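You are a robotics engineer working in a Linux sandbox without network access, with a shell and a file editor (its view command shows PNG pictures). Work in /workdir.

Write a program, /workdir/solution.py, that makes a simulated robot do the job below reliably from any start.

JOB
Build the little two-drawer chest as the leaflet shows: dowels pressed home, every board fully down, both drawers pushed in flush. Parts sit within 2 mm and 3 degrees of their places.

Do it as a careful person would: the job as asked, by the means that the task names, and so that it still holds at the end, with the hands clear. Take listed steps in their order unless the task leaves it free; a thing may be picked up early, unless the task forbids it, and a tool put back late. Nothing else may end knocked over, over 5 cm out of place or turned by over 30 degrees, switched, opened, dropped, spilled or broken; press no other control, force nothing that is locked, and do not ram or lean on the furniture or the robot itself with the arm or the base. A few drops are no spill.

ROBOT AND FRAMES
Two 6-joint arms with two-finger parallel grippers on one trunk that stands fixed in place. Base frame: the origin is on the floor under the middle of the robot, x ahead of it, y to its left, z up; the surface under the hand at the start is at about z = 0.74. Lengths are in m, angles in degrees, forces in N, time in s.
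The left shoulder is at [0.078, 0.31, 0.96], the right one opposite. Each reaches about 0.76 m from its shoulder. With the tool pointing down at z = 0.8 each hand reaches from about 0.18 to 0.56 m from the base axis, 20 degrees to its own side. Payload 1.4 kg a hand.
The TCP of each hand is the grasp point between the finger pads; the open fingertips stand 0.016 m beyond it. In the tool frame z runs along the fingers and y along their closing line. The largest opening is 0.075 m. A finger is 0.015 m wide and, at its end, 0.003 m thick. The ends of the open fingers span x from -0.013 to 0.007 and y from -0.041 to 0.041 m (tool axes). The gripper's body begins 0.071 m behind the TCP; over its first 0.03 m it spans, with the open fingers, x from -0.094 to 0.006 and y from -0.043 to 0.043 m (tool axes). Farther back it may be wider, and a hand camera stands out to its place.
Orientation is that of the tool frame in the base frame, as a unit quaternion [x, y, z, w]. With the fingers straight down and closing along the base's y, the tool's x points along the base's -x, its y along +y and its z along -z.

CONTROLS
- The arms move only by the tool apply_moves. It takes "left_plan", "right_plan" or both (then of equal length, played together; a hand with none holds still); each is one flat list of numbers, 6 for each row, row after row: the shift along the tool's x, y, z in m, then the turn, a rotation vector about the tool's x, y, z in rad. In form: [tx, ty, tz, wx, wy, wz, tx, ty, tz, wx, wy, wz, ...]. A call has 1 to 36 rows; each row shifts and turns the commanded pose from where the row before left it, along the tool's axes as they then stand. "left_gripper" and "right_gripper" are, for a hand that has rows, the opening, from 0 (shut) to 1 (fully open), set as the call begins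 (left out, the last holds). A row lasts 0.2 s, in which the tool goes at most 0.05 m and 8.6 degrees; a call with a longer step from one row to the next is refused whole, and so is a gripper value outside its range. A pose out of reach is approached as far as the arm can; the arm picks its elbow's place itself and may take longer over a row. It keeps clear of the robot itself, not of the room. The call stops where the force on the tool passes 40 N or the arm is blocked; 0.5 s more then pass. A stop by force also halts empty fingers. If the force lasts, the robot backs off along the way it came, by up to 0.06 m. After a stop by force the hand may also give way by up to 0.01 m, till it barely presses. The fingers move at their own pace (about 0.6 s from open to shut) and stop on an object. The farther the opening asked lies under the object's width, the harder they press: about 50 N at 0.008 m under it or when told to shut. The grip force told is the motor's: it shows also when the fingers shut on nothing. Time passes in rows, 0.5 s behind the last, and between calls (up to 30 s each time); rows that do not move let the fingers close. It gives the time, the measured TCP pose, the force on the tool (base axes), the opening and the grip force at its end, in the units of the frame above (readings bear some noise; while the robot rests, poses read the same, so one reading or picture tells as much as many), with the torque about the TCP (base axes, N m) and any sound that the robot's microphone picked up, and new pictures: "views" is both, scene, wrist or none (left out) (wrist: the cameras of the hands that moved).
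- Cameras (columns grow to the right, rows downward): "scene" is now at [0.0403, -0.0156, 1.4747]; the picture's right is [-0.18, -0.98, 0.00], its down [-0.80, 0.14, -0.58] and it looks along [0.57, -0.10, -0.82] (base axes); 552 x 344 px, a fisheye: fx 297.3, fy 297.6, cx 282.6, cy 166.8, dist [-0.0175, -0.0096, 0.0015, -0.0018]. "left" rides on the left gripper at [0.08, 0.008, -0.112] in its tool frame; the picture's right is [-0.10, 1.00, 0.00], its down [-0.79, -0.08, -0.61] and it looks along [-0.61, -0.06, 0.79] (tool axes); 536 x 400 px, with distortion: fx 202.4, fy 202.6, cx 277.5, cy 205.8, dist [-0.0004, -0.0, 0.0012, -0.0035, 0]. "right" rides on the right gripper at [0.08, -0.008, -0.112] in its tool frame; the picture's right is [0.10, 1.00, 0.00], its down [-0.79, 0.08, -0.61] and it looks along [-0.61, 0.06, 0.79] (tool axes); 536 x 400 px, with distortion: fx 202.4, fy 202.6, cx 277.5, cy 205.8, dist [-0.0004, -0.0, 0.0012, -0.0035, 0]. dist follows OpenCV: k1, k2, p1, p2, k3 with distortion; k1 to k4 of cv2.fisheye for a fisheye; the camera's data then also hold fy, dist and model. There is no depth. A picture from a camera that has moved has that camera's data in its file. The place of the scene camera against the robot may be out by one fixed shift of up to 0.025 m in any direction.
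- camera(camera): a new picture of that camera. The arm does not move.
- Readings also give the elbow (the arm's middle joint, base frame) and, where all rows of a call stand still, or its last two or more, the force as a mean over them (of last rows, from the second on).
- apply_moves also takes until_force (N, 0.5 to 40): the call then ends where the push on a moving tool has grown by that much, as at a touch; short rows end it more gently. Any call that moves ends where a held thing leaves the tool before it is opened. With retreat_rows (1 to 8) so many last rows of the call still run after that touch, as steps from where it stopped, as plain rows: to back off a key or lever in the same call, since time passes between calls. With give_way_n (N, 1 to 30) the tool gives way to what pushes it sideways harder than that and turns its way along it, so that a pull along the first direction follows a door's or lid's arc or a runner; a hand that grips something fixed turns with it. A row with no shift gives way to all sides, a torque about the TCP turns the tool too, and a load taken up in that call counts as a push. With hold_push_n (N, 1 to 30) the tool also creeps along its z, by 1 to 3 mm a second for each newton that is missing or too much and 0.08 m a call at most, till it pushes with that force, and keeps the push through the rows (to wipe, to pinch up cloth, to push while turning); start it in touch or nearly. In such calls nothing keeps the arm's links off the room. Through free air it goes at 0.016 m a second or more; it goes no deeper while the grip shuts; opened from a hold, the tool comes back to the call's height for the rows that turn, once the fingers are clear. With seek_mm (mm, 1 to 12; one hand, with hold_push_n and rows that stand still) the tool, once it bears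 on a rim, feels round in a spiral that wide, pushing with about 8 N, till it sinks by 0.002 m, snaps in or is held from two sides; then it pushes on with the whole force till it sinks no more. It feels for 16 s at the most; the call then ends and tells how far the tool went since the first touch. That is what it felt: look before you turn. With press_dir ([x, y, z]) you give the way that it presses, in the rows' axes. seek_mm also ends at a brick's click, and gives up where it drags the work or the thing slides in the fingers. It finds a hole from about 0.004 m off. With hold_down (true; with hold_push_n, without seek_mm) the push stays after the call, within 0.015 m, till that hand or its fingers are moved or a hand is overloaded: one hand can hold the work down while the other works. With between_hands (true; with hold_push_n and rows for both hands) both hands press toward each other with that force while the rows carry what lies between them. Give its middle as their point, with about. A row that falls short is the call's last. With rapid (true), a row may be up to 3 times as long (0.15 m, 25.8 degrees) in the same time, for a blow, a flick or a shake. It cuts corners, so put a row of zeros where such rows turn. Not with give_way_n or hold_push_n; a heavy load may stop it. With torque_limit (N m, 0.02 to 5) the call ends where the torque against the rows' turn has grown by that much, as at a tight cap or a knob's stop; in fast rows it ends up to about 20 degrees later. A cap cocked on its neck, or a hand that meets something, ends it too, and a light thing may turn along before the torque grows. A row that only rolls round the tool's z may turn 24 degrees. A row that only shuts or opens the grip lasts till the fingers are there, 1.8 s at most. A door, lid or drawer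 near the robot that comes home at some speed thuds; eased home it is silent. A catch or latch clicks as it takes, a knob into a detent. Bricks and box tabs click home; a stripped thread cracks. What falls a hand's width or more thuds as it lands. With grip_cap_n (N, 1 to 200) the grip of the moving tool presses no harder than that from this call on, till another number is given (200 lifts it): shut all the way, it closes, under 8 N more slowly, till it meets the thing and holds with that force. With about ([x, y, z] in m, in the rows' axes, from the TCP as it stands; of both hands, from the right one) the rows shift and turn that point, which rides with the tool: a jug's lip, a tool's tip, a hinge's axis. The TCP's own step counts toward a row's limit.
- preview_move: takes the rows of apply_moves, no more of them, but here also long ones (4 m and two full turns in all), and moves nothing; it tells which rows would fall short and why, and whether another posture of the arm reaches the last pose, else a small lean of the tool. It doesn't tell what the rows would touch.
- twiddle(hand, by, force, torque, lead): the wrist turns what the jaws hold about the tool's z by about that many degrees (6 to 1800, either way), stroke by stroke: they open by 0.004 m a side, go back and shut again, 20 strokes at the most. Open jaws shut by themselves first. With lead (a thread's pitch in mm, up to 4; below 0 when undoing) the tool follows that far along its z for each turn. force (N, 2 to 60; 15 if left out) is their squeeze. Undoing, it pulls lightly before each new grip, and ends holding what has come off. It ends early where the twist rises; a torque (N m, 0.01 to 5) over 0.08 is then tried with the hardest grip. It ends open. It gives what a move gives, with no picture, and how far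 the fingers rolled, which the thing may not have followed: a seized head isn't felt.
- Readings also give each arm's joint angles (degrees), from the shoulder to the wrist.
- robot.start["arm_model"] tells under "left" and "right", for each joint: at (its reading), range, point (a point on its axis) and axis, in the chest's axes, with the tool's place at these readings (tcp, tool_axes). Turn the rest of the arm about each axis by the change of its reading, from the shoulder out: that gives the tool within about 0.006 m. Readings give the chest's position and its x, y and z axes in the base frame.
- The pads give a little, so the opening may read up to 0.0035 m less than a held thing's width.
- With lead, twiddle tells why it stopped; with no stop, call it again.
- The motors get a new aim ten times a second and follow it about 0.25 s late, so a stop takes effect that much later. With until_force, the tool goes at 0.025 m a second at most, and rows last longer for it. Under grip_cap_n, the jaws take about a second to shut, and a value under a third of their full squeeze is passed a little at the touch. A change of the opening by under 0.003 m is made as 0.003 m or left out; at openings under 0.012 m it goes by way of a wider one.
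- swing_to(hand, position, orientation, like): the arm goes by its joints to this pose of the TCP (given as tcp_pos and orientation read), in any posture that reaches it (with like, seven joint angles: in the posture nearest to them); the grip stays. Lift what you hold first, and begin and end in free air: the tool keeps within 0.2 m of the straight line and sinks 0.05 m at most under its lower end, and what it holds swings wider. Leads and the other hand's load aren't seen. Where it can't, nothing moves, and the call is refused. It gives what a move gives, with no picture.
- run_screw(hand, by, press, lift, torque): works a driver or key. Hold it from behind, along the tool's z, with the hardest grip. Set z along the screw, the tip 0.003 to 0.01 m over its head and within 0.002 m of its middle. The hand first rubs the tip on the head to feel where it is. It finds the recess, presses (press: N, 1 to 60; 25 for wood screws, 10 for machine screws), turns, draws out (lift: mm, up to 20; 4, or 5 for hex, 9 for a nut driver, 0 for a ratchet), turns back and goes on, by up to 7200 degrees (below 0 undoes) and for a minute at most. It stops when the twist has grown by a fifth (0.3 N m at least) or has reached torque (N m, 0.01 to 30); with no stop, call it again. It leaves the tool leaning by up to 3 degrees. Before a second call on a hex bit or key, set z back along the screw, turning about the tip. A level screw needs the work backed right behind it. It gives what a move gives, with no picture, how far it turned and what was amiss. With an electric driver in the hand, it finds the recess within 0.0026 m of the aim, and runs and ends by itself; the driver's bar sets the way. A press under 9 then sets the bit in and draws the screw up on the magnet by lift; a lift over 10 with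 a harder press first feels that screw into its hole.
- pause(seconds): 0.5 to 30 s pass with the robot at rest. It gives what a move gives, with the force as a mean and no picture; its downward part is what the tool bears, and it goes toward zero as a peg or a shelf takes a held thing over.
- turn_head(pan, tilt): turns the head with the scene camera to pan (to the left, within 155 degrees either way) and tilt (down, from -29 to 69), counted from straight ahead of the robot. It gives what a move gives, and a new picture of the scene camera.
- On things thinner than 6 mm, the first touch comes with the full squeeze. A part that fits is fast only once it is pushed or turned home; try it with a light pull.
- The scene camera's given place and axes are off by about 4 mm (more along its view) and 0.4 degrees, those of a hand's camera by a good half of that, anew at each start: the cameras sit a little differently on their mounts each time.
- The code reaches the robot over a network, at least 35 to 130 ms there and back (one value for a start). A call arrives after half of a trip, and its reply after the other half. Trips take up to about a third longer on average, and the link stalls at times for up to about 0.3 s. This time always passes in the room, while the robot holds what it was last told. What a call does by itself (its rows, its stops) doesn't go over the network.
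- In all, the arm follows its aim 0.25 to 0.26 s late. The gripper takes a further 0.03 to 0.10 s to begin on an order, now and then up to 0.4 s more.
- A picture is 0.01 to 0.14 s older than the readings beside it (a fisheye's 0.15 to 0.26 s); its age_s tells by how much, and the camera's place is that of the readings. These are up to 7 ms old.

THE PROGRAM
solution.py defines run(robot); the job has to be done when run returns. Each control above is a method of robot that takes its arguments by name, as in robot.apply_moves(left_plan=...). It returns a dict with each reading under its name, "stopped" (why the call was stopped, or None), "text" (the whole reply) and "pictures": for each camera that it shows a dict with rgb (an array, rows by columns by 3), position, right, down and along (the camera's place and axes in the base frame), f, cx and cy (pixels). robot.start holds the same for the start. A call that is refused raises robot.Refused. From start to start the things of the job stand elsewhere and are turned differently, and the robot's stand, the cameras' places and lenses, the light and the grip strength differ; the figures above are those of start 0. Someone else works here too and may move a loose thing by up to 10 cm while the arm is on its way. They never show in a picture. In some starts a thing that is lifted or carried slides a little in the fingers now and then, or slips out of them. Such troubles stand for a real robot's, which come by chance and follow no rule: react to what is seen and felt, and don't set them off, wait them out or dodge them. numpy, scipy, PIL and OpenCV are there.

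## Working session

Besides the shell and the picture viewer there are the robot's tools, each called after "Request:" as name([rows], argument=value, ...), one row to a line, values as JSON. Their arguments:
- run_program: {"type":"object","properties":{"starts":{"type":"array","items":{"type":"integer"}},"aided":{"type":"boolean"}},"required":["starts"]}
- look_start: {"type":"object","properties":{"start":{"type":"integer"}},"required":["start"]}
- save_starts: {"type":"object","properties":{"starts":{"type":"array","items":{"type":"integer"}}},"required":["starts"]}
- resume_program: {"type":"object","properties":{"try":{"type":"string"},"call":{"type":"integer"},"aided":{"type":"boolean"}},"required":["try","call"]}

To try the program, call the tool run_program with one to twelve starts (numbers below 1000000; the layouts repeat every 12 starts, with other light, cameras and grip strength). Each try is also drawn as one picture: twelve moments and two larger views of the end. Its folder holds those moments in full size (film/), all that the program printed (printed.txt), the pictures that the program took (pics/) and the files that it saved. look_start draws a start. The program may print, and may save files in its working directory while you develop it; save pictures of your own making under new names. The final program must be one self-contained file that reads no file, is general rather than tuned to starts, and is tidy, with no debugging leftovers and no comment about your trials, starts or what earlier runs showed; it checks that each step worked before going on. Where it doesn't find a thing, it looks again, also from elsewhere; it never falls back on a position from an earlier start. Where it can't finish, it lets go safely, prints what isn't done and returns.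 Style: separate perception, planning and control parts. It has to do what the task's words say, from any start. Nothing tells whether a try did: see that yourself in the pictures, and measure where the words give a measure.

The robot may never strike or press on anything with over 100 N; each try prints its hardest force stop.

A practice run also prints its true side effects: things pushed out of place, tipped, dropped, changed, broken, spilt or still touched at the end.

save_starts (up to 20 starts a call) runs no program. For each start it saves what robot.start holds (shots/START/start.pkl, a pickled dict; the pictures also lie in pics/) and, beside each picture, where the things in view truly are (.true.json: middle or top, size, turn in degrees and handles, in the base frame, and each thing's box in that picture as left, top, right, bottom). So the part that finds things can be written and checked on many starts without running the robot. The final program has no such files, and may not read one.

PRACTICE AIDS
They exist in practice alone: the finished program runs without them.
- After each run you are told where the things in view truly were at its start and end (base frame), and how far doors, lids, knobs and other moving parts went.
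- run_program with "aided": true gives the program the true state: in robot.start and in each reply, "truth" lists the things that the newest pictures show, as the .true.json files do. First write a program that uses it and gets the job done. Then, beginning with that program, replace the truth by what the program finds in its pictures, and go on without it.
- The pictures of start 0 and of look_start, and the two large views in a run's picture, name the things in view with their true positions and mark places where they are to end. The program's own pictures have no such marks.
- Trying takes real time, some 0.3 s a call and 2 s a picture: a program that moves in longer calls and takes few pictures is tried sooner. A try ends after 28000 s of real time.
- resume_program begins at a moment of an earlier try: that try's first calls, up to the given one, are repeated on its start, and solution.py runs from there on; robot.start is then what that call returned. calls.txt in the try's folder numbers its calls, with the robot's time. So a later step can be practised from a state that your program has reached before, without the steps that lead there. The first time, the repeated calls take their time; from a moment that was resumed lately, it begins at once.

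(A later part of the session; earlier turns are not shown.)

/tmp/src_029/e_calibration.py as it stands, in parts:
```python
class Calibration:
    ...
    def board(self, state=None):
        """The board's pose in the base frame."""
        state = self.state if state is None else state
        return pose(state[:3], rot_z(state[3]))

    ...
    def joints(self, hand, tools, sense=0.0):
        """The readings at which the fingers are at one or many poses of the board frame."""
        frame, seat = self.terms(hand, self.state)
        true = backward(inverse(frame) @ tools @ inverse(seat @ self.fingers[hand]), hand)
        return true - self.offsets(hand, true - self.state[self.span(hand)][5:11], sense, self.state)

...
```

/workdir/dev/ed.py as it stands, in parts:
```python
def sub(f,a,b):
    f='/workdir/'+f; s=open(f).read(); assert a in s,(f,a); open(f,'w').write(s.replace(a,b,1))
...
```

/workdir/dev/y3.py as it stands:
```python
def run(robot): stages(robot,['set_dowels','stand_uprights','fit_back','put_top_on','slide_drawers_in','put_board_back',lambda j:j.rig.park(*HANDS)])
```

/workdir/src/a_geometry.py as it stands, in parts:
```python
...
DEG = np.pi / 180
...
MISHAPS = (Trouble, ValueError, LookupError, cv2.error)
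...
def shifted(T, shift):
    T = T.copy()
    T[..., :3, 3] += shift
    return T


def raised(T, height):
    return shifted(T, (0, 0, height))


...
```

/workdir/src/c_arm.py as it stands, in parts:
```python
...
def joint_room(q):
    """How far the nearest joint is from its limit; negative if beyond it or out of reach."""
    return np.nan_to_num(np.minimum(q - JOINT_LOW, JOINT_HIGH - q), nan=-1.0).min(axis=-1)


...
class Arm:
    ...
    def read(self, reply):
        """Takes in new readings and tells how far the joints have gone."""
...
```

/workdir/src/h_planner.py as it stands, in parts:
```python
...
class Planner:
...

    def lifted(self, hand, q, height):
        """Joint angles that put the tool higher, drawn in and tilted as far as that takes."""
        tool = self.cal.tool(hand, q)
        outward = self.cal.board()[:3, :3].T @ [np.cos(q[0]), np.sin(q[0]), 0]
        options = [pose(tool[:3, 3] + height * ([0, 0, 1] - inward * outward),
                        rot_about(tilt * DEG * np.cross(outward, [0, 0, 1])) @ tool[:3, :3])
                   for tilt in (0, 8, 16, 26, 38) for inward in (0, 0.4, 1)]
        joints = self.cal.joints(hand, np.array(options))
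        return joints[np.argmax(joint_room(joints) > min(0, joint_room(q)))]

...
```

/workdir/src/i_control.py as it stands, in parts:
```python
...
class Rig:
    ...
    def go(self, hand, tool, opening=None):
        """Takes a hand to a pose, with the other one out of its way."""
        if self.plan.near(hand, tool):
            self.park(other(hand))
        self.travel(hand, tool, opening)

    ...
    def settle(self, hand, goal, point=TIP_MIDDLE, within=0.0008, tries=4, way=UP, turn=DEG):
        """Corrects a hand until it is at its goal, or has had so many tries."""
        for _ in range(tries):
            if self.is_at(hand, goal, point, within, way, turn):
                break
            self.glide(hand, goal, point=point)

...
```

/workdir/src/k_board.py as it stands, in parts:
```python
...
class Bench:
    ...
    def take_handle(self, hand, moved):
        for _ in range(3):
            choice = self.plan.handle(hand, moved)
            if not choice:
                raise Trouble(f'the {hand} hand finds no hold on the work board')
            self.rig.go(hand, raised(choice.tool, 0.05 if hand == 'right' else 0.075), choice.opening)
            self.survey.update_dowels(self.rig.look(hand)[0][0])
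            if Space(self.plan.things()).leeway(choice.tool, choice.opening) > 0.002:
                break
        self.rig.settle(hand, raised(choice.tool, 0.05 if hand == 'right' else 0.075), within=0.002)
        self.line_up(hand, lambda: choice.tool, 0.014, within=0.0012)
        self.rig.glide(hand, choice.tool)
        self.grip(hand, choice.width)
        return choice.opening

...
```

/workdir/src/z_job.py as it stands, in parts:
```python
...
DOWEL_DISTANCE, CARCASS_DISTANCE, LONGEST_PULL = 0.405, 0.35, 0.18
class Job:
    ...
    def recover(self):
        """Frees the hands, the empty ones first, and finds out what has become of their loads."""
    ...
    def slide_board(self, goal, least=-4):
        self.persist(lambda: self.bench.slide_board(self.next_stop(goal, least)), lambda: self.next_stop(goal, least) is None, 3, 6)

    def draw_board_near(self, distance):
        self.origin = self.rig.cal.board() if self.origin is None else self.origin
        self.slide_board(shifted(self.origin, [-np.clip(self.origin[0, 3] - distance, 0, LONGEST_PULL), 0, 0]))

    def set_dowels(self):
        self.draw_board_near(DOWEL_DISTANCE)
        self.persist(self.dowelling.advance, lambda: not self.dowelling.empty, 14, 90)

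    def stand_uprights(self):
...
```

```bash
cd /workdir; cat src/i_control.py src/c_arm.py
```

```text
# ======================================================================================
# Control: moving the soft arms, gripping, pressing and looking
# ======================================================================================

def rows_along(hand, joints):
    tools = [forward(q, hand) for q in joints]
    return np.array([step_between(a, b) for a, b in zip(tools, tools[1:])])


def paced(paths, steps):
    """Joint angles, row by row, along the hands' paths: with given row lengths, starting and ending gently."""
    moves = np.array([rows_along(hand, path) for hand, path in paths.items()])
    sizes = np.maximum(np.linalg.norm(moves[..., :3], axis=2), np.linalg.norm(moves[..., 3:], axis=2) / 3.2).max(axis=0)
    run = np.r_[0, np.cumsum(sizes / steps + 1e-9)]
    for count in itertools.count(1):
        speeds = np.minimum(1, np.minimum(np.arange(1, count + 1) / 2, np.arange(count, 0, -1) / 3))
        if speeds.sum() >= run[-1]:
            break
    marks = np.r_[0, np.cumsum(speeds), speeds.sum()] * run[-1] / speeds.sum()
    return {hand: np.array([np.interp(marks, run, column) for column in path.T]).T for hand, path in paths.items()}


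def parked(hand):
    """Joint angles that keep a hand out of the way and out of the scene camera's view."""
    side = 1 if hand == 'left' else -1
    return backward(pose([0.28, side * 0.53, 0.97], tool_axes(side * 20 * DEG, 15 * DEG)), hand)


class Rig:
    """Works the robot, and keeps the world and the calibration in step with it."""

    def __init__(self, robot, world):
        self.robot, self.world = robot, world
        self.arms = {hand: Arm(hand, robot.start) for hand in HANDS}
        lenses = {hand: Picture(robot.start['pictures'][hand], hand) for hand in HANDS}
        self.cal = Calibration({hand: inverse(forward(arm.q, hand)) @ lenses[hand].given for hand, arm in self.arms.items()})
        self.plan = Planner(world, self.cal, self.arms, lenses)
        self.tool = self.plan.tool
        self.onlooker = None

    def call(self, name, **arguments):
        try:
            reply = getattr(self.robot, name)(**arguments)
        except self.robot.Refused as refusal:
            raise Trouble(f'{name} was refused: {refusal}')
        for hand, arm in self.arms.items():
            if hand + '_tcp_pos' in reply:
                moved = arm.read(reply)
                if moved > 0.15 * DEG:
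                    self.cal.travelled(hand, moved)
        if reply.get('stopped'):
            self.forget_command(*HANDS)
        self.carry()
        return reply

    def carry(self):
        for part in self.world.parts():
            if part.hand:
                part.pose = self.tool(part.hand) @ part.grip

    def send(self, joints, opening=None, **options):
        """One call of rows through the joint angles of one or both hands; raises Trouble if they do not all run."""
        for hand, path in joints.items():
            options[hand + '_plan'] = rows_along(hand, path).ravel().tolist()
            if opening is not None:
                options[hand + '_gripper'] = float(np.clip(opening / FULL_OPENING, 0, 1))
            self.arms[hand].command = path[-1]
        try:
            reply = self.call('apply_moves', **options)
            fault = reply['stopped'] or next((key for key in reply if 'hand out of reach' in key), None)
            if fault:
                raise Trouble(fault)
        except Trouble:
            self.forget_command(*HANDS)
            raise
        return reply

    def hold_still(self, *hands, rows=1, **options):
        return self.send({hand: [self.arms[hand].command] * (rows + 1) for hand in hands}, **options)

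    def forget_command(self, *hands):
        for arm in map(self.arms.get, hands):
            arm.command, arm.command_known, arm.sag = arm.q, False, np.zeros(6)

    def follow(self, paths, steps, opening=None):
        joints = paced({hand: np.vstack([self.arms[hand].command, path]) for hand, path in paths.items()}, steps)
        for first in range(0, min(map(len, joints.values())) - 1, 36):
            self.send({hand: path[first:first + 37] for hand, path in joints.items()}, opening)

    def regain_command(self, hand):
        """Puts the command where the arm is, after a call that has left it unknown."""
        arm = self.arms[hand]
        if not arm.command_known:
            tool, arm.command = forward(arm.q, hand), arm.q
            with contextlib.suppress(Trouble):
                self.call('swing_to', hand=hand, position=tool[:3, 3].tolist(),
                          orientation=Rotation.from_matrix(tool[:3, :3]).as_quat().tolist())
            arm.command_known = True

    def move(self, hand, goal, opening=None, wary=False):
        """Takes a hand to some joint angles along a free way, and tells if it got there; if wary, it stops short of a tight spot."""
        arm, load = self.arms[hand], self.world.load(hand)
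        if not np.all(np.isfinite(goal)):
            raise Trouble(f'the {hand} hand does not reach')
        self.onlooker = None if hand == self.onlooker else self.onlooker
        self.regain_command(hand)
        opening = None if load else opening
        path, clear = self.plan.route(hand, goal, max(arm.width, opening or 0))
        stop = np.flatnonzero(clear[:np.flatnonzero(clear < 0.011).max(initial=0)] > 0.015).max(initial=0)
        short = wary and stop > 6
        if short:
            path, clear = path[:stop + 1], clear[:stop + 1]
        steps = np.clip(1.2 * np.minimum(clear[1:], clear[:-1]), 0.008, 0.03 if load else 0.04)
        fade = np.clip(np.linspace(4, -4, len(path)), 0, 1)[:, None]
        last = np.clip((path[-1] - path[max(-4, -len(path))]) / STICKING, -1, 1)
        path = path + fade * (arm.command - arm.q) + fade[::-1] * 0.8 * STICKING * last
        arm.sag = np.zeros(6)
        self.follow({hand: path[1:]}, steps, opening)
        if np.abs(arm.command - arm.q).max() > 2.2 * DEG:
            self.forget_command(hand)
        return not short

    def travel(self, hand, tool, opening=None):
        """Takes a hand to a pose, with a look before any tight spot."""
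        if not self.move(hand, self.cal.joints(hand, tool), opening, wary=True):
            self.look(hand)
            self.move(hand, self.cal.joints(hand, tool), opening)

    def go(self, hand, tool, opening=None):
        """Takes a hand to a pose, with the other one out of its way."""
        if self.plan.near(hand, tool):
            self.park(other(hand))
        self.travel(hand, tool, opening)

    def park(self, *hands):
        for hand in hands:
            if np.abs(self.arms[hand].q - parked(hand)).max() > 5 * DEG:
                self.move(hand, parked(hand))

    def course(self, hand, goal, force=(0, 0, 0), point=TIP_MIDDLE):
        """Commands that move a hand straight to a pose, leading each joint by its friction and by a force to be added."""
        self.regain_command(hand)
        arm = self.arms[hand]
        start, shares = self.tool(hand) @ pose(point), np.linspace(0, 1, 9)
        tools = np.array([blend(start, goal @ pose(point), share) for share in shares]) @ pose(-point)
        path = self.cal.joints(hand, tools, arm.sense)
        way = path[-1] - path[0]
        path += self.cal.joints(hand, goal, np.where(np.abs(way) > 0.15 * DEG, np.sign(way), arm.sense)) - path[-1]
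        if not np.all(np.isfinite(path)):
            raise Trouble(f'the {hand} hand does not reach')
        moving = np.abs(way) > np.array([0.03, 0.03, 0.04, 0.06, 0.08, 0.25]) * DEG
        lead = arm.command - arm.q
        taut = (lead - arm.sag) * np.sign(way) > 0.5 * STICKING
        lead = np.where(moving & ~taut, arm.sag + STICKING * np.sign(way), lead)
        extra = jacobian(path[-1], hand, point)[:3].T @ self.cal.board()[:3, :3] @ force / STIFFNESS
        path = path[1:] + lead + shares[1:, None] * extra
        path[-1] = np.where(moving, path[-1], arm.command + extra)
        return path

    def glide(self, hand, goal, step=0.008, **options):
        self.follow({hand: self.course(hand, goal, **options)}, step)

    def is_at(self, hand, goal, point, within, way, turn):
        """Whether a point of a hand is where the goal puts it; along a given way it may be further off."""
        error = apply(self.tool(hand), point) - apply(goal, point)
        askew = np.linalg.norm(step_between(self.tool(hand), goal)[3:])
        return np.linalg.norm(error - 0.6 * (error @ way) * way) < within and askew < turn

    def settle(self, hand, goal, point=TIP_MIDDLE, within=0.0008, tries=4, way=UP, turn=DEG):
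        """Corrects a hand until it is at its goal, or has had so many tries."""
        for _ in range(tries):
            if self.is_at(hand, goal, point, within, way, turn):
                break
            self.glide(hand, goal, point=point)

    def relax(self, *hands):
        """Takes back the commands to where the arms are, so that they no longer push."""
        for hand in hands:
            self.regain_command(hand)
        self.follow({hand: [self.arms[hand].q] for hand in hands}, 0.015)
        for hand in hands:
            self.arms[hand].sag = np.zeros(6)

    def rise(self, hand, height, step=0.01):
        """Lifts a hand straight up, or as nearly so as the arm can."""
        self.glide(hand, self.cal.tool(hand, self.plan.lifted(hand, self.arms[hand].q, height)), step)

    def press(self, hand, force, rows=8, **options):
        """Presses straight down, and tells if something snapped home."""
        try:
            reply = self.call('apply_moves', hold_push_n=force, press_dir=(-self.tool(hand)[2, :3]).tolist(),
                              **{hand + '_plan': [0.0] * 6 * rows}, **options)
        finally:
            self.forget_command(hand)
            self.world.chest.stir(1)
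        return 'snap' in str(reply.get('heard'))

    def set_fingers(self, hand, opening, **options):
        self.hold_still(hand, opening=opening, **options)
        return self.arms[hand].width

    def release(self, hand, opening):
        load = self.world.load(hand)
        if load:
            load.hand = load.errand = None
        self.set_fingers(hand, opening)
        self.world.chest.stir(0.5)

    def look(self, *hands):
        """Takes pictures, also with an onlooker's camera, and refines all by them; tells the pictures and the parts seen."""
        hands += (self.onlooker,) * (self.onlooker not in (None, *hands))
        reply = self.hold_still(*hands, views='wrist')
        pictures = [Picture(reply['pictures'][hand], hand) for hand in hands]
        for picture in pictures:
            arm = self.arms[picture.hand]
            picture.pose, picture.cov, _ = self.cal.expect(arm.hand, arm.q, arm.sense)
        blockers = [self.world.room] + [self.plan.hand(hand) for hand in HANDS]
        tools = {hand: self.tool(hand) for hand in HANDS}
        parts = self.world.parts()
        seen = observe(pictures, parts, blockers)
        for picture in pictures:
            picture.blockers, picture.solids = blockers, Solids(parts + blockers[1:])
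            tools[picture.hand] = picture.pose @ self.cal.fingers[picture.hand]
            if picture.sound:
                self.cal.learn(picture.hand, self.arms[picture.hand].q, self.arms[picture.hand].sense, picture)
        for part in seen:
            if part.hand:
                part.grip = inverse(tools[part.hand]) @ part.pose
        self.carry()
        return pictures, seen


# ======================================================================================
# The arms: kinematics in the robot's base frame, and the shape of a hand
# ======================================================================================

SHOULDER = {'left': np.array([0.06, 0.3, 0.96]), 'right': np.array([0.06, -0.3, 0.96])}
SHOULDER_OUT, UPPER_ARM, FOREARM, FOREARM_BEND, WRIST = 0.0191, 0.264, 0.2531, 0.2398, 0.0748
TOOL = np.array([0.0441, 0, 0.1654])
JOINT_LOW = np.array([-120, -60, 36, -81, -80, -110]) * DEG
JOINT_HIGH = np.array([120, 105, 165, 81, 80, 110]) * DEG
STIFFNESS = np.array([350, 350, 350, 20, 20, 20.0])
STICKING = np.array([0.06, 0.28, 0.1, 0.45, 0.4, 0.38]) * DEG
FULL_OPENING = 0.075
TIP = 0.016


def chain(q, hand):
    """The joints' places and axes, and the tool's pose."""
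    R1 = rot_z(q[0])
    R2, R3, R4 = R1 @ rot_y(q[1]), R1 @ rot_y(q[1] + q[2] - FOREARM_BEND), R1 @ rot_y(q[1] + q[2] + q[3])
    R6 = R4 @ rot_x(q[4]) @ rot_z(q[5])
    shoulder = SHOULDER[hand] + SHOULDER_OUT * R1[:, 0]
    elbow = shoulder + UPPER_ARM * R2[:, 2]
    wrist = elbow + FOREARM * R3[:, 2]
    hub = wrist + WRIST * R4[:, 2]
    places = np.array([SHOULDER[hand], shoulder, elbow, wrist, hub, hub])
    axes = np.array([R1[:, 2], R1[:, 1], R1[:, 1], R1[:, 1], R4[:, 0], R6[:, 2]])
    return places, axes, pose(hub + R6 @ TOOL, R6)


def forward(q, hand):
    return chain(q, hand)[2]


def jacobian(q, hand, point=(0, 0, 0)):
    """Shift and turn (base axes) of a point of the tool for a turn of each joint."""
    places, axes, tool = chain(q, hand)
    return np.vstack([np.cross(axes, apply(tool, point) - places).T, axes.T])


def backward(T, hand):
    """Joint angles for one or many tool poses; NaN beyond the arm's length."""
    R = T[..., :3, :3]
    hub = T[..., :3, 3] - R @ TOOL - SHOULDER[hand]
    q0 = np.arctan2(hub[..., 1], hub[..., 0])
    c, s = np.cos(q0)[..., None], np.sin(q0)[..., None]
    ahead, aside = c * R[..., 0, :] + s * R[..., 1, :], c * R[..., 1, :] - s * R[..., 0, :]
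    pitch = np.arctan2(ahead[..., 2], R[..., 2, 2]) % (2 * np.pi)
    out = np.hypot(hub[..., 0], hub[..., 1]) - SHOULDER_OUT - WRIST * np.sin(pitch)
    up = hub[..., 2] - WRIST * np.cos(pitch)
    cosine = (out ** 2 + up ** 2 - UPPER_ARM ** 2 - FOREARM ** 2) / (2 * UPPER_ARM * FOREARM)
    bend = np.where(np.abs(cosine) < 1, np.arccos(np.clip(cosine, -1, 1)), np.nan)
    q1 = np.arctan2(out, up) - np.arctan2(FOREARM * np.sin(bend), UPPER_ARM + FOREARM * np.cos(bend))
    q2 = bend + FOREARM_BEND
    return np.stack([q0, q1, q2, pitch - q1 - q2, -np.arcsin(np.clip(aside[..., 2], -1, 1)),
                     np.arctan2(aside[..., 0], aside[..., 1])], axis=-1)


def read_joints(reply, hand):
    """Joint angles that agree best with the rounded readings of joints, elbow and tool."""
    angles = reply[hand + '_joint angles']
    side = -1 if hand == 'left' else 1
    q = np.array([side * angles[0], angles[1], angles[3], angles[4], side * (angles[5] - 90), side * angles[6]]) * DEG
    places, axes, tool = chain(q, hand)
    elbow = np.cross(axes, places[2] - places).T * [1, 1, 0, 0, 0, 0]
    turn = Rotation.from_quat(reply[hand + '_orientation']).as_matrix() @ tool[:3, :3].T
    J = np.vstack([np.eye(6), jacobian(q, hand), elbow[:2]])
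    gap = np.r_[np.zeros(6), reply[hand + '_tcp_pos'] - tool[:3, 3], rotvec(turn), (reply[hand + '_elbow'] - places[2])[:2]]
    weight = 1 / np.r_[[0.04 * DEG] * 6, [0.06 * MM] * 3, [0.05 * DEG] * 3, [0.12 * MM] * 2]
    return q + np.linalg.lstsq(J * weight[:, None], gap * weight, rcond=None)[0]


def joint_room(q):
    """How far the nearest joint is from its limit; negative if beyond it or out of reach."""
    return np.nan_to_num(np.minimum(q - JOINT_LOW, JOINT_HIGH - q), nan=-1.0).min(axis=-1)


def skeleton(q, hand):
    """Points along an arm's two long links, and then along its wrist and hand."""
    places, _, tool = chain(q, hand)
    joints = np.vstack([places[1:5], apply(tool, [[-0.044, 0, -0.04]])])
    return np.vstack([np.linspace(joints[:-1], joints[1:], 6, axis=1).reshape(-1, 3), apply(tool, [[0.07, 0, -0.125]])])


def elbow_room(one, another):
    """How much more room than they need the long links of two skeletons leave for the other arm."""
    gaps = np.linalg.norm(one[:, None] - another, axis=2)
    return min(gaps[:12].min(), gaps[:, :12].min()) - 0.125


def tool_axes(azimuth, tilt, roll=0.0):
    """Fingers down, tilted forward toward the azimuth with the camera underneath, then rolled."""
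    return rot_z(azimuth) @ rot_y(-tilt) @ np.diag([-1.0, 1, -1]) @ rot_z(roll)


# Along a finger, in millimetres: z in the tool frame, x of its back edge, its thickness.
FINGER = np.array([(16, -6, 3), (12, -10, 3.7), (8, -13.5, 4.5), (0, -20.5, 6.2), (-10, -30, 9.5), (-20, -41, 12.5),
                   (-32, -58, 16), (-42, -80, 19), (-54, -94, 23), (-68, -94, 25)])
FINGER_FRONT = 6
HAND_BOXES = [(-94, 7, -44, 44, -101, -68, BLACK), (-76, -12, -32, 32, -200, -101, BLACK),
              (-12, 70, -10, 10, -134, -122, BLACK), (66, 100, -22, 22, -138, -114, BLACK), (72, 92, -22, 22, -114, -104, BLACK)]


def hand_boxes(width):
    """Boxes round a hand that is open this wide."""
    half = width / MM / 2
    boxes = list(HAND_BOXES)
    for (z1, front, thin), (z0, back, thick) in zip(FINGER[:-1], FINGER[1:]):
        outer, edge = half + (thin + thick) / 2, (front + back) / 2
        boxes += [(edge, FINGER_FRONT, low, high, z0, z1, BLACK) for low, high in ((half, outer), (-outer, -half))]
    return boxes


def make_hand(hand, width, at):
    part = Part(hand + ' hand', hand_boxes(width), at=at, edges=False)
    part.hand = hand
    return part


def make_fingertips(width, at):
    """The ends of both fingers, as their camera sees them."""
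    half = width / MM / 2 + 0.4
    corners = np.array([(x, half + y, z) for z, back, thick in ((16, -5.5, 2.75), (2, -18.5, 5.5))
                        for x in (back, 5.2) for y in (0, thick)])
    return Part('fingertips', rounds=[(corners * [1, side, 1], BLACK) for side in (1, -1)], at=at)


class Arm:
    """One arm: its readings, its command, the side of its gears' play, and the sag of its joints."""

    def __init__(self, hand, reply):
        self.hand = hand
        self.q = self.command = read_joints(reply, hand)
        self.command_known = True
        self.sense, self.sag = np.zeros(6), np.zeros(6)
        self.read(reply)

    def read(self, reply):
        """Takes in new readings and tells how far the joints have gone."""
        before, self.q = self.q, read_joints(reply, self.hand)
        moved = self.q - before
        self.sense = np.clip(self.sense + moved / (0.12 * DEG) * (np.abs(moved) > 0.07 * DEG), -1, 1)
        lead = self.command - self.q
        self.sag = np.clip(self.sag, lead - 1.3 * STICKING, lead + 1.3 * STICKING)
        self.width, self.force = reply[self.hand + '_width'], reply[self.hand + '_wrist_force']
        self.gripping = self.width > 0.001 and reply[self.hand + '_grasp_force'] > 5
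        return np.linalg.norm(moved)
```

```bash
cd /workdir; cat src/l_dowels.py
```

```text
# ======================================================================================
# The job: the dowels
# ======================================================================================

DEEP, SHALLOW = 0.0155, 0.0105
DOWEL_SINKS = 0.011
DOWEL_IN_HAND = spread(1.5, 0.3, 1.5, 1.5, 5, 1.5)


class Dowelling:
    """Picks up the dowels, stands them up by passing them from hand to hand, and presses them into the plinth."""

    def __init__(self, bench):
        self.bench, self.survey, self.rig, self.world, self.plan = bench, bench.survey, bench.rig, bench.world, bench.plan
        self.empty = list(HOLES)
        self.misses = []

    def mouth(self, hole):
        return apply(self.world.chest.pose, np.array([*hole, PLINTH_TOP]) * MM)

    def ease_at(self, hand, hole):
        """How easily a hand presses a dowel into a hole, and how far it leans for that."""
        options = [(standing_grips(self.mouth(hole) + [0, 0, 0.022], DEEP, [lean]), lean) for lean in (12, 18, 24)]
        return max((self.plan.ease(hand, grips.tools).max() - (lean - 12) / 5, lean * DEG) for grips, lean in options)

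    def holes_of(self, hand):
        """The empty holes that a hand serves about as well as the other one; those it serves far better come first."""
        lead = {hole: max(self.ease_at(hand, hole)[0], -20) - max(self.ease_at(other(hand), hole)[0], -20) for hole in self.empty}
        return sorted((hole for hole in self.empty if lead[hole] > -1), key=lambda hole: -lead[hole])

    def advance(self):
        """Does the next thing toward one more dowel in the plinth."""
        dowel = next((dowel for dowel in self.world.dowels if dowel.hand), None)
        if dowel is None:
            return self.take_next()
        holes, overlap = self.holes_of(dowel.hand), self.overlap(dowel)
        upright = dowel.grip[2, 2] > 0.8 and 0.0115 < overlap < 0.019
        for hole in holes if upright else ():
            choice = self.way_to_insert(dowel, hole)
            if choice.score > -7:
                return self.insert(dowel, hole, choice)
        if abs(dowel.grip[1, 2]) > 0.5 or dowel.grip[2, 2] < -0.7 or overlap > 0.016 or not self.hand_over(dowel):
            self.lay_out(dowel)
        return None

    @staticmethod
    def overlap(dowel):
        """How much of a held dowel's length is not clear of the fingers, counted from its held end."""
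        along = np.arange(-0.015, 0.0151, 0.0005)
        points = apply(dowel.grip, along[:, None] * UP) * [1, 0, 1]
        between = Solids([make_hand('', 0, np.eye(4))]).distance(points) < 0.0002
        return along[between].max(initial=-0.015) + 0.015

    def way_to_take(self, hand, dowel, squeeze, ignore=()):
        if stands(dowel):
            grips = standing_grips(dowel.pose[:3, 3], *((DEEP, (12, 20, 28)) if self.holes_of(hand) else (SHALLOW, (36, 28))))
        elif squeeze:
            return self.plan.squeeze(hand, dowel, ignore)
        else:
            grips = free_end_grips(dowel.pose)
        return self.plan.choose(hand, grips, [np.eye(4)], [dowel, *ignore])

    def choose_dowel(self, ignore=()):
        """The worth of the loose dowel that is best taken next, the dowel, the way to take it, and whether that is a mere squeeze."""
        serves = {hand: bool(self.holes_of(hand)) for hand in HANDS}
        best = (-np.inf, None, Choice(), False)
        for squeeze in (False, True):
            for dowel, hand in itertools.product(self.world.loose_dowels(), HANDS):
                if squeeze and (best[0] > -3.5 or stands(dowel)):
                    continue
                choice = self.way_to_take(hand, dowel, squeeze, ignore)
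                direct = serves[hand] if stands(dowel) else serves[other(hand)]
                worth = choice.score - 2.5 * squeeze - 1.5 * (not direct and not squeeze) + 2 * stands(dowel) - 2 * self.missed(dowel)
                best = max(best, (worth, dowel, choice, squeeze), key=lambda option: option[0])
        return best

    def missed(self, dowel):
        return sum(np.linalg.norm(dowel.pose[:3, 3] - miss) < 0.007 for miss in self.misses)

    def take_next(self):
        """Takes the handiest loose dowel; if none is handy, looks for more or nudges one."""
        if not self.world.loose_dowels():
            self.survey.find_dowels(len(self.empty))
        worth, dowel, choice, squeeze = self.choose_dowel()
        if worth < -6 and len(self.world.loose_dowels()) < len(self.empty):
            self.survey.find_dowels(len(self.empty), views=5)
            worth, dowel, choice, squeeze = self.choose_dowel()
        if worth < -6 and self.clear_way(worth):
            return None
        if worth < -6:
            pushes = [(self.plan.nudge(hand, loose), loose) for loose in self.world.loose_dowels() for hand in HANDS if not stands(loose)]
            push, loose = max(pushes, key=lambda pair: pair[0].score - 2 * self.missed(pair[1]), default=(Choice(), None))
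            if push and push.score - 2 * self.missed(loose) > worth - 1:
                return self.nudge(loose, push)
        if not choice:
            self.world.dowels = []
            raise Trouble('no loose dowel can be taken')
        return self.pick(dowel, choice, squeeze)

    def clear_way(self, worth):
        """Moves a drawer or the top aside if that makes a dowel much easier to take, and tells if there was such a move to try."""
        for part in [*self.world.drawers, self.world.top]:
            if Solids([part]).distance(np.array([dowel.pose[:3, 3] for dowel in self.world.loose_dowels()] + [9 * UP]), 0.1).min() < 0.07:
                better, dowel, free, squeeze = self.choose_dowel([part])
                spare = better - max(worth + 2, -7)
                for place, choice in self.plan.asides(part, dowel.pose[:3, 3]) if spare > 0 else ():
                    here, part.pose = part.pose, place
                    loss, part.pose = free.score - self.way_to_take(free.hand, dowel, squeeze).score, here
                    if loss < min(spare, 1) + 0.5:
                        if self.survey.still_there(dowel):
                            self.bench.take(part, choice, place)
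                            self.bench.deliver(part)
                        return True
        return False

    def approach(self, dowel, choice, replan):
        """Brings a hand over a dowel and looks; tells the choice as it stands then, or None if the dowel is gone."""
        planned = dowel.pose
        self.misses.append(planned[:3, 3])
        self.rig.go(choice.hand, raised(choice.tool, 0.04), choice.opening)
        dowel.stir(0 if stands(dowel) else 0.6)
        known = list(self.world.dowels)
        self.survey.update_dowels(self.rig.look(choice.hand)[0][0], np.repeat(planned[:2, 3], 2) + [-0.07, 0.07, -0.07, 0.07])
        if dowel not in self.world.dowels or self.world.lost():
            return None
        if self.world.dowels != known or np.linalg.norm(step_between(planned, dowel.pose)[:5] * [1, 1, 1, 0.015, 0.015]) > 0.002:
            choice = replan()
            if choice.score < -9:
                return None
            self.rig.go(choice.hand, raised(choice.tool, 0.04), choice.opening)
        return choice

    def nudge(self, dowel, push):
        push = self.approach(dowel, push, lambda: self.plan.nudge(push.hand, dowel))
        if push:
            self.bench.line_up(push.hand, lambda: push.tool, 0.012, within=0.0012)
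            self.rig.glide(push.hand, raised(push.tool, -0.0015), 0.004)
            self.rig.glide(push.hand, raised(push.end, -0.0015), 0.003)
            self.world.dowels.remove(dowel)
            self.rig.rise(push.hand, 0.035)
            self.survey.find_dowels(len(self.world.loose_dowels()) + 1, (dowel.pose + push.end - push.tool)[:3, 3], 4)

    def pick(self, dowel, choice, squeeze):
        hand = choice.hand
        choice = self.approach(dowel, choice, lambda: self.way_to_take(hand, dowel, squeeze))
        if not choice:
            return
        planned = dowel.pose

        def aim():
            return shifted(choice.tool, (dowel.pose - planned)[:3, 3] * [1, 1, stands(dowel)])

        self.bench.line_up(hand, aim, 0.019 if stands(dowel) else 0.011)
        self.rig.glide(hand, raised(aim(), 0 if stands(dowel) else -0.0015), 0.005)
        self.world.dowels.remove(dowel)
        self.clamp(hand, dowel)
        self.world.dowels.append(dowel)
        hole = next((hole for hole in self.empty if np.linalg.norm(self.mouth(hole)[:2] - planned[:2, 3]) < 0.004), None)
        if hole and stands(dowel):
            self.drive(dowel, hole)
        else:
            self.rig.rise(hand, 0.04)
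            self.check_hold(dowel)

    def clamp(self, hand, dowel):
        width, tool = self.bench.grip(hand, 0.008, 0.03), self.rig.tool(hand)
        if width < 0.0053:
            raise Trouble(f'the {hand} fingers hold something thinner than a dowel')
        grip = inverse(tool) @ dowel.pose
        if abs(grip[1, 2]) > 0.5:
            grip[:3, 2] = np.cross([0, 1, 0], tool[2, :3])
        dowel.hand, dowel.grip = hand, clamped(grip, width > 0.02)
        dowel.pose = tool @ dowel.grip

    def check_hold(self, dowel):
        return self.bench.check_hold(dowel, DOWEL_IN_HAND)

    def lay_out(self, dowel):
        """Lays a held dowel on the loose top, where there is room to take it by one end."""
        hand = dowel.hand
        tool, place = self.plan.laying(dowel, hand if self.holes_of(other(hand)) else other(hand))
        self.rig.go(hand, raised(tool, 0.03))
        self.rig.look(hand)
        self.rig.settle(hand, raised(tool, 0.008), within=0.002)
        self.rig.glide(hand, raised(tool, -0.001), 0.004)
        self.rig.release(hand, self.rig.arms[hand].width + 0.01)
        dowel.pose = pose([*dowel.pose[:2, 3], place[2, 3]], place[:3, :3])
        dowel.doubt(spread(3, 3, 0.4, 1, 1, 8))
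        self.rig.rise(hand, 0.035)
        self.rig.look(hand)

    def hand_over(self, dowel):
        giver, taker = dowel.hand, other(dowel.hand)
        holes = self.holes_of(taker)
        leans, overlap = ([self.ease_at(taker, holes[0])[1]], DEEP) if holes else ([50 * DEG, 75 * DEG], SHALLOW)
        meeting = self.plan.meeting(dowel, leans, overlap)
        if meeting is None:
            return False
        giving, taking, lean = meeting
        self.rig.go(giver, giving)
        self.check_hold(dowel)
        self.rig.travel(taker, shifted(taking, 0.05 * dowel.pose[:3, 2]), 0.02)
        wanted = axial_grip(lean, min(overlap, 0.028 - self.overlap(dowel)))

        def aim():
            options = spun(dowel.pose @ FLIP, 360) @ inverse(wanted)
            return options[np.argmax(np.sum(options[:, :3, :3] * taking[:3, :3], axis=(1, 2)))]

        for gap in (0.032, overlap + 0.004, overlap + 0.004):
            self.rig.look(*HANDS)
            self.rig.settle(taker, shifted(aim(), gap * dowel.pose[:3, 2]), way=dowel.pose[:3, 2])
        self.rig.glide(taker, aim(), 0.005)
        self.rig.settle(taker, aim(), within=0.0012, tries=2, way=np.zeros(3))
        self.rig.look(*HANDS)
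        self.clamp(taker, dowel)
        dowel.doubt(DOWEL_IN_HAND / 2, self.rig.tool(taker))
        self.rig.set_fingers(giver, 0.02)
        self.rig.glide(giver, shifted(self.rig.tool(giver), 0.04 * unit(0.5 * dowel.pose[:3, 2] - self.rig.tool(giver)[:3, 2])))
        self.rig.look(*HANDS)
        self.rig.park(giver)
        self.check_hold(dowel)
        return True

    def way_to_insert(self, dowel, hole):
        grips = Grips(0.01, [(tool, 0) for tool in spun(pose(self.mouth(hole) + DOWEL_END) @ FLIP, 48) @ inverse(dowel.grip)])
        grips.merits = -np.abs(self.plan.cal.joints(dowel.hand, grips.tools)[:, 4]) * 6
        return self.plan.choose(dowel.hand, grips, [np.eye(4)])

    def insert(self, dowel, hole, choice):
        hand = dowel.hand
        self.rig.go(hand, raised(choice.tool, 0.025))
        self.check_hold(dowel)
        foot = apply(dowel.grip, DOWEL_END)
        self.bench.line_up(hand, lambda: plumb(choice.tool, dowel.grip, self.mouth(hole)), 0.004, foot, tries=6)
        snapped = self.rig.press(hand, 22, seek_mm=6)
        if not snapped:
            self.rig.relax(hand)
            self.check_hold(dowel)
            off = apply(dowel.pose, DOWEL_END) - self.mouth(hole)
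            if off[2] > -0.003 or np.linalg.norm(off[:2]) > 0.007:
                self.rig.rise(hand, 0.012 - off[2])
                raise Trouble('the dowel has not found its hole')
        self.drive(dowel, hole, snapped)

    def drive(self, dowel, hole, snapped=False):
        """Presses a dowel that is in its hole home, lets go, and measures how far it stands out."""
        hand, chest = dowel.hand, self.world.chest
        home = pose(np.array([*hole, PLINTH_TOP]) * MM + DOWEL_END - DOWEL_SINKS * UP)
        snapped = snapped or self.rig.press(hand, 28, rows=15)
        self.rig.relax(hand)
        self.rig.release(hand, 0.02)
        dowel.pose = chest.pose @ raised(home, 0 if snapped else 0.002)
        dowel.doubt(spread(1, 1, 0.5 if snapped else 3, 0.5, 0.5, 0.5))
        self.rig.rise(hand, 0.035)
        seen = dowel in self.rig.look(hand)[1]
        if not seen and not snapped:
            self.world.dowels.remove(dowel)
            self.survey.find_dowels(len(self.world.loose_dowels()) + 1, self.mouth(hole), 3)
        elif dowel.pose[2, 3] < home[2, 3] + (0.002 if snapped else 0.001):
            self.empty.remove(hole)
            self.world.dowels.remove(dowel)
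            chest.join(dowel, home)
```

```bash
cd /workdir; cat > /tmp/e.py <<'EOF'
exec(open('/workdir/dev/ed.py').read())
Z='src/z_job.py'
sub(H,'''    def lifted(self, hand, q, height):''','''    def above(self, hand, tool, height):
        """The pose straight over another, as near to a height as the joints allow."""
        tools = np.array([raised(tool, up) for up in np.linspace(height, 0.03, 10)])
        room = joint_room(self.cal.joints(hand, tools))
        return tools[np.argmax(room >= min(DEG, room.max()))]

    def lifted(self, hand, q, height):''')
sub(K,'''            self.rig.go(hand, raised(choice.tool, 0.05 if hand == 'right' else 0.075), choice.opening)
''','''            over = self.plan.above(hand, choice.tool, 0.05 if hand == 'right' else 0.075)
            self.rig.go(hand, over, choice.opening)
''')
sub(K,'''        self.rig.settle(hand, raised(choice.tool, 0.05 if hand == 'right' else 0.075), within=0.002)
''','''        self.rig.settle(hand, over, within=0.002)
''')
sub(Z,'''    def draw_board_near(self, distance):
        self.origin = self.rig.cal.board() if self.origin is None else self.origin
        self.slide_board(shifted(self.origin, [-np.clip(self.origin[0, 3] - distance, 0, LONGEST_PULL), 0, 0]))
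''','''    def draw_board_near(self, distance):
        """Pulls the work board toward the robot as far as that can be done; the work is tried wherever it ends."""
        self.origin = self.rig.cal.board() if self.origin is None else self.origin
        try:
            self.slide_board(shifted(self.origin, [-np.clip(self.origin[0, 3] - distance, 0, LONGEST_PULL), 0, 0]))
        except MISHAPS:
            self.recover()
''')
EOF
python3 /tmp/e.py; dev/mk.sh dev/y3.py; (timeout 400 python3 dev/mock.py 4 > /tmp/m1.txt 2>&1 & timeout 400 python3 dev/mock.py 11 > /tmp/m2.txt 2>&1; wait); cat /tmp/m1.txt /tmp/m2.txt | cut -c1-250; grep -c TROUBLE /tmp/mock4/log.txt; cat dev/hooks.py
```

```text
layout 4: set_dowels 739 1212; stand_uprights 945 1554; fit_back 1010 1672; put_top_on 1064 1764; slide_drawers_in 1297 2167; put_board_back 1329 2221; <lambda> 1331 2230; calls 1331 t 2230.4000000000096 cpu 60
layout 11: set_dowels 650 1073; stand_uprights 846 1404; fit_back 930 1560; put_top_on 981 1649; slide_drawers_in 1171 1981; put_board_back 1206 2039; <lambda> 1208 2048; calls 1208 t 2047.999999999997 cpu 62
0
def show(d): return mm(d.pose[:3,3])
def pose_txt(T): return mm(T[:3,3]),(rotvec(T[:3,:3])/DEG).round(1).tolist()
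def rel(s,p): return pose_txt(inverse(s.world.chest.pose)@p.pose)
def hooks():
    for n in ('lay_out','hand_over','insert','drive'):
        wrap(Dowelling,n,before=lambda s,*a,n=n:say('==',n,*[(d.hand,mm(d.grip[:3,3]),d.grip[:3,2].round(2).tolist(),mm(s.overlap(d))) for d in a[:1]],*a[1:2]))
    for n in ('pick','nudge'):
        wrap(Dowelling,n,before=lambda s,d,c,*a,n=n:say('==',n,show(d),true_of(d)[0],c.hand,round(c.score,1),*a,'known',len(s.world.loose_dowels()),'empty',len(s.empty)))
    wrap(Survey,'find_dowels',lambda s,r,*a,**k:say('dowels',[(show(d),true_of(d)[0]) for d in s.world.loose_dowels()]))
    wrap(Rig,'set_fingers',lambda s,r,h,o,**k:say('fingers',h[0],mm(o),mm(r),'tip',mm(apply(s.tool(h),TIP_MIDDLE))))
    wrap(Rig,'press',lambda s,r,h,*a,**k:say('press',h[0],a,r,P.force[h],mm(apply(s.tool(h),TIP_MIDDLE)),[pose_txt(d.pose) for d in s.world.parts() if d.hand]))
    wrap(Bench,'take',before=lambda s,p,c,*a:say('== take',p.name,pose_txt(p.pose),true_of(p),c.hand,round(c.score,1),mm(c.tool[:3,3]),c.tool[:3,2].round(2)))
    wrap(Bench,'pass_on',before=lambda s,p,c:say('== pass_on',p.name,c.hand,round(c.score,1),mm(c.tool[:3,3]),c.tool[:3,2].round(2)))
    wrap(Bench,'set_down',before=lambda s,p,T:say('== set_down',p.name,pose_txt(T)))
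    wrap(Bench,'hover',lambda s,r,p,*a,**k:say('hover',p.name,rel(s,p),true_of(p),'q',(s.rig.arms[p.hand].q/DEG).round().tolist()))
    wrap(Bench,'push_down',before=lambda s,p,f:say('== push_down',mm(p),f))
    wrap(Carcass,'misfit',lambda s,r,p,*a:say('== misfit',p.name,mm(r),rel(s,p),true_of(p),'chest',pose_txt(s.chest.pose),true_of(s.chest)))
    wrap(Carcass,'lower',lambda s,r,p,pl,h,*a:say('lower',p.name,mm(h),'stays',mm(r),rel(s,p),P.force[p.hand]))
    wrap(Planner,'vantage',lambda s,r,h,p,*a:say('vantage',h[0],p.name,mm(r[1]),r[0] is not None and mm((r[0]@inverse(s.cal.fingers[h]))[:3,3])))
    wrap(Survey,'relocate',lambda s,r:say('== relocated',[(p.name,pose_txt(p.pose)) for p in s.world.drawers+[s.world.top]]),lambda s:say('== relocate',[p.name for p in s.world.parts() if p.lost]))
    wrap(Drawers,'push',before=lambda s,p,proud:say('== push',mm(proud),rel(s,p),true_of(p),true_of(s.chest)))
    wrap(Drawers,'pull',before=lambda s,p:say('== pull',rel(s,p),true_of(p),true_of(s.chest)))
    wrap(Chest,'join',before=lambda s,p,T:say('== join',p.name,pose_txt(inverse(s.pose)@p.pose),true_of(p),pose_txt(s.pose),true_of(s)))
    wrap(Bench,'slide_board',lambda s,r,g:say('== slid',mm(g[:2,3]),mm(s.cal.board()[:2,3]),true_board() is not None and pose_txt(true_board())))
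    wrap(Rig,'glide',lambda s,r,h,*a,**k:[say('glide',d.name,pose_txt(inverse(s.world.chest.pose)@d.pose) if d.name=='drawer' else mm(apply(inverse(s.world.chest.pose)@d.pose,BACK_FEET)-np.array([0.057,0,0.092])),P.force[h]) for d in s.world.parts() if d.hand==h and d.name in ('drawer','back') and len(a)>1 and a[1]<0.005])
    wrap(Rig,'follow',lambda s,r,paths,*a,**k:len(paths)==2 and s.world.room and say('both',[mm(s.tool(h)[:3,3]) for h in HANDS],P.force))
    wrap(Rig,'move',lambda s,r,h,*a,**k:r or say('wary',h[0],mm(s.tool(h)[:3,3])))
    wrap(Job,'next_stop',lambda s,r,g,*a:say('next_stop',mm(g[:2,3]),r is not None and mm(r[:2,3]),[round(s.rig.plan.handle(h,np.eye(4)).score,1) for h in HANDS]))
    wrap(Job,'recover',before=lambda s:say('== recover','' if sys.exc_info()[0] is Trouble else traceback.format_exc()))
    wrap(Survey,'recognise',lambda s,r,pic,p,*a:say('== recognise',p.name,pic.hand,r,pose_txt(p.pose),true_of(p)))
    wrap(Survey,'still_there',lambda s,r,d:say('== still_there',show(d),r))
    wrap(Rig,'forget_command',before=lambda s,*h:len(h)==1 and sys._getframe(2).f_code.co_name=='move' and say('DESYNC',h,((s.arms[h[0]].command-s.arms[h[0]].q)/DEG).round(1)))
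def stages(robot,names,ck=None):
    instrument(robot); hooks(); name=''
    try:
        job=load(ck) if ck else Job(P)
        if not ck: job.survey.begin()
        for name in names:
            (getattr(job,name) if isinstance(name,str) else lambda:name(job))(); name=getattr(name,'__name__',name); keep(job,name); print(name,P.n,round(P.t),end='; ')
    except Exception: say(traceback.format_exc()); print('FAILED',name,traceback.format_exc()[-200:])
    finally: finish()
```

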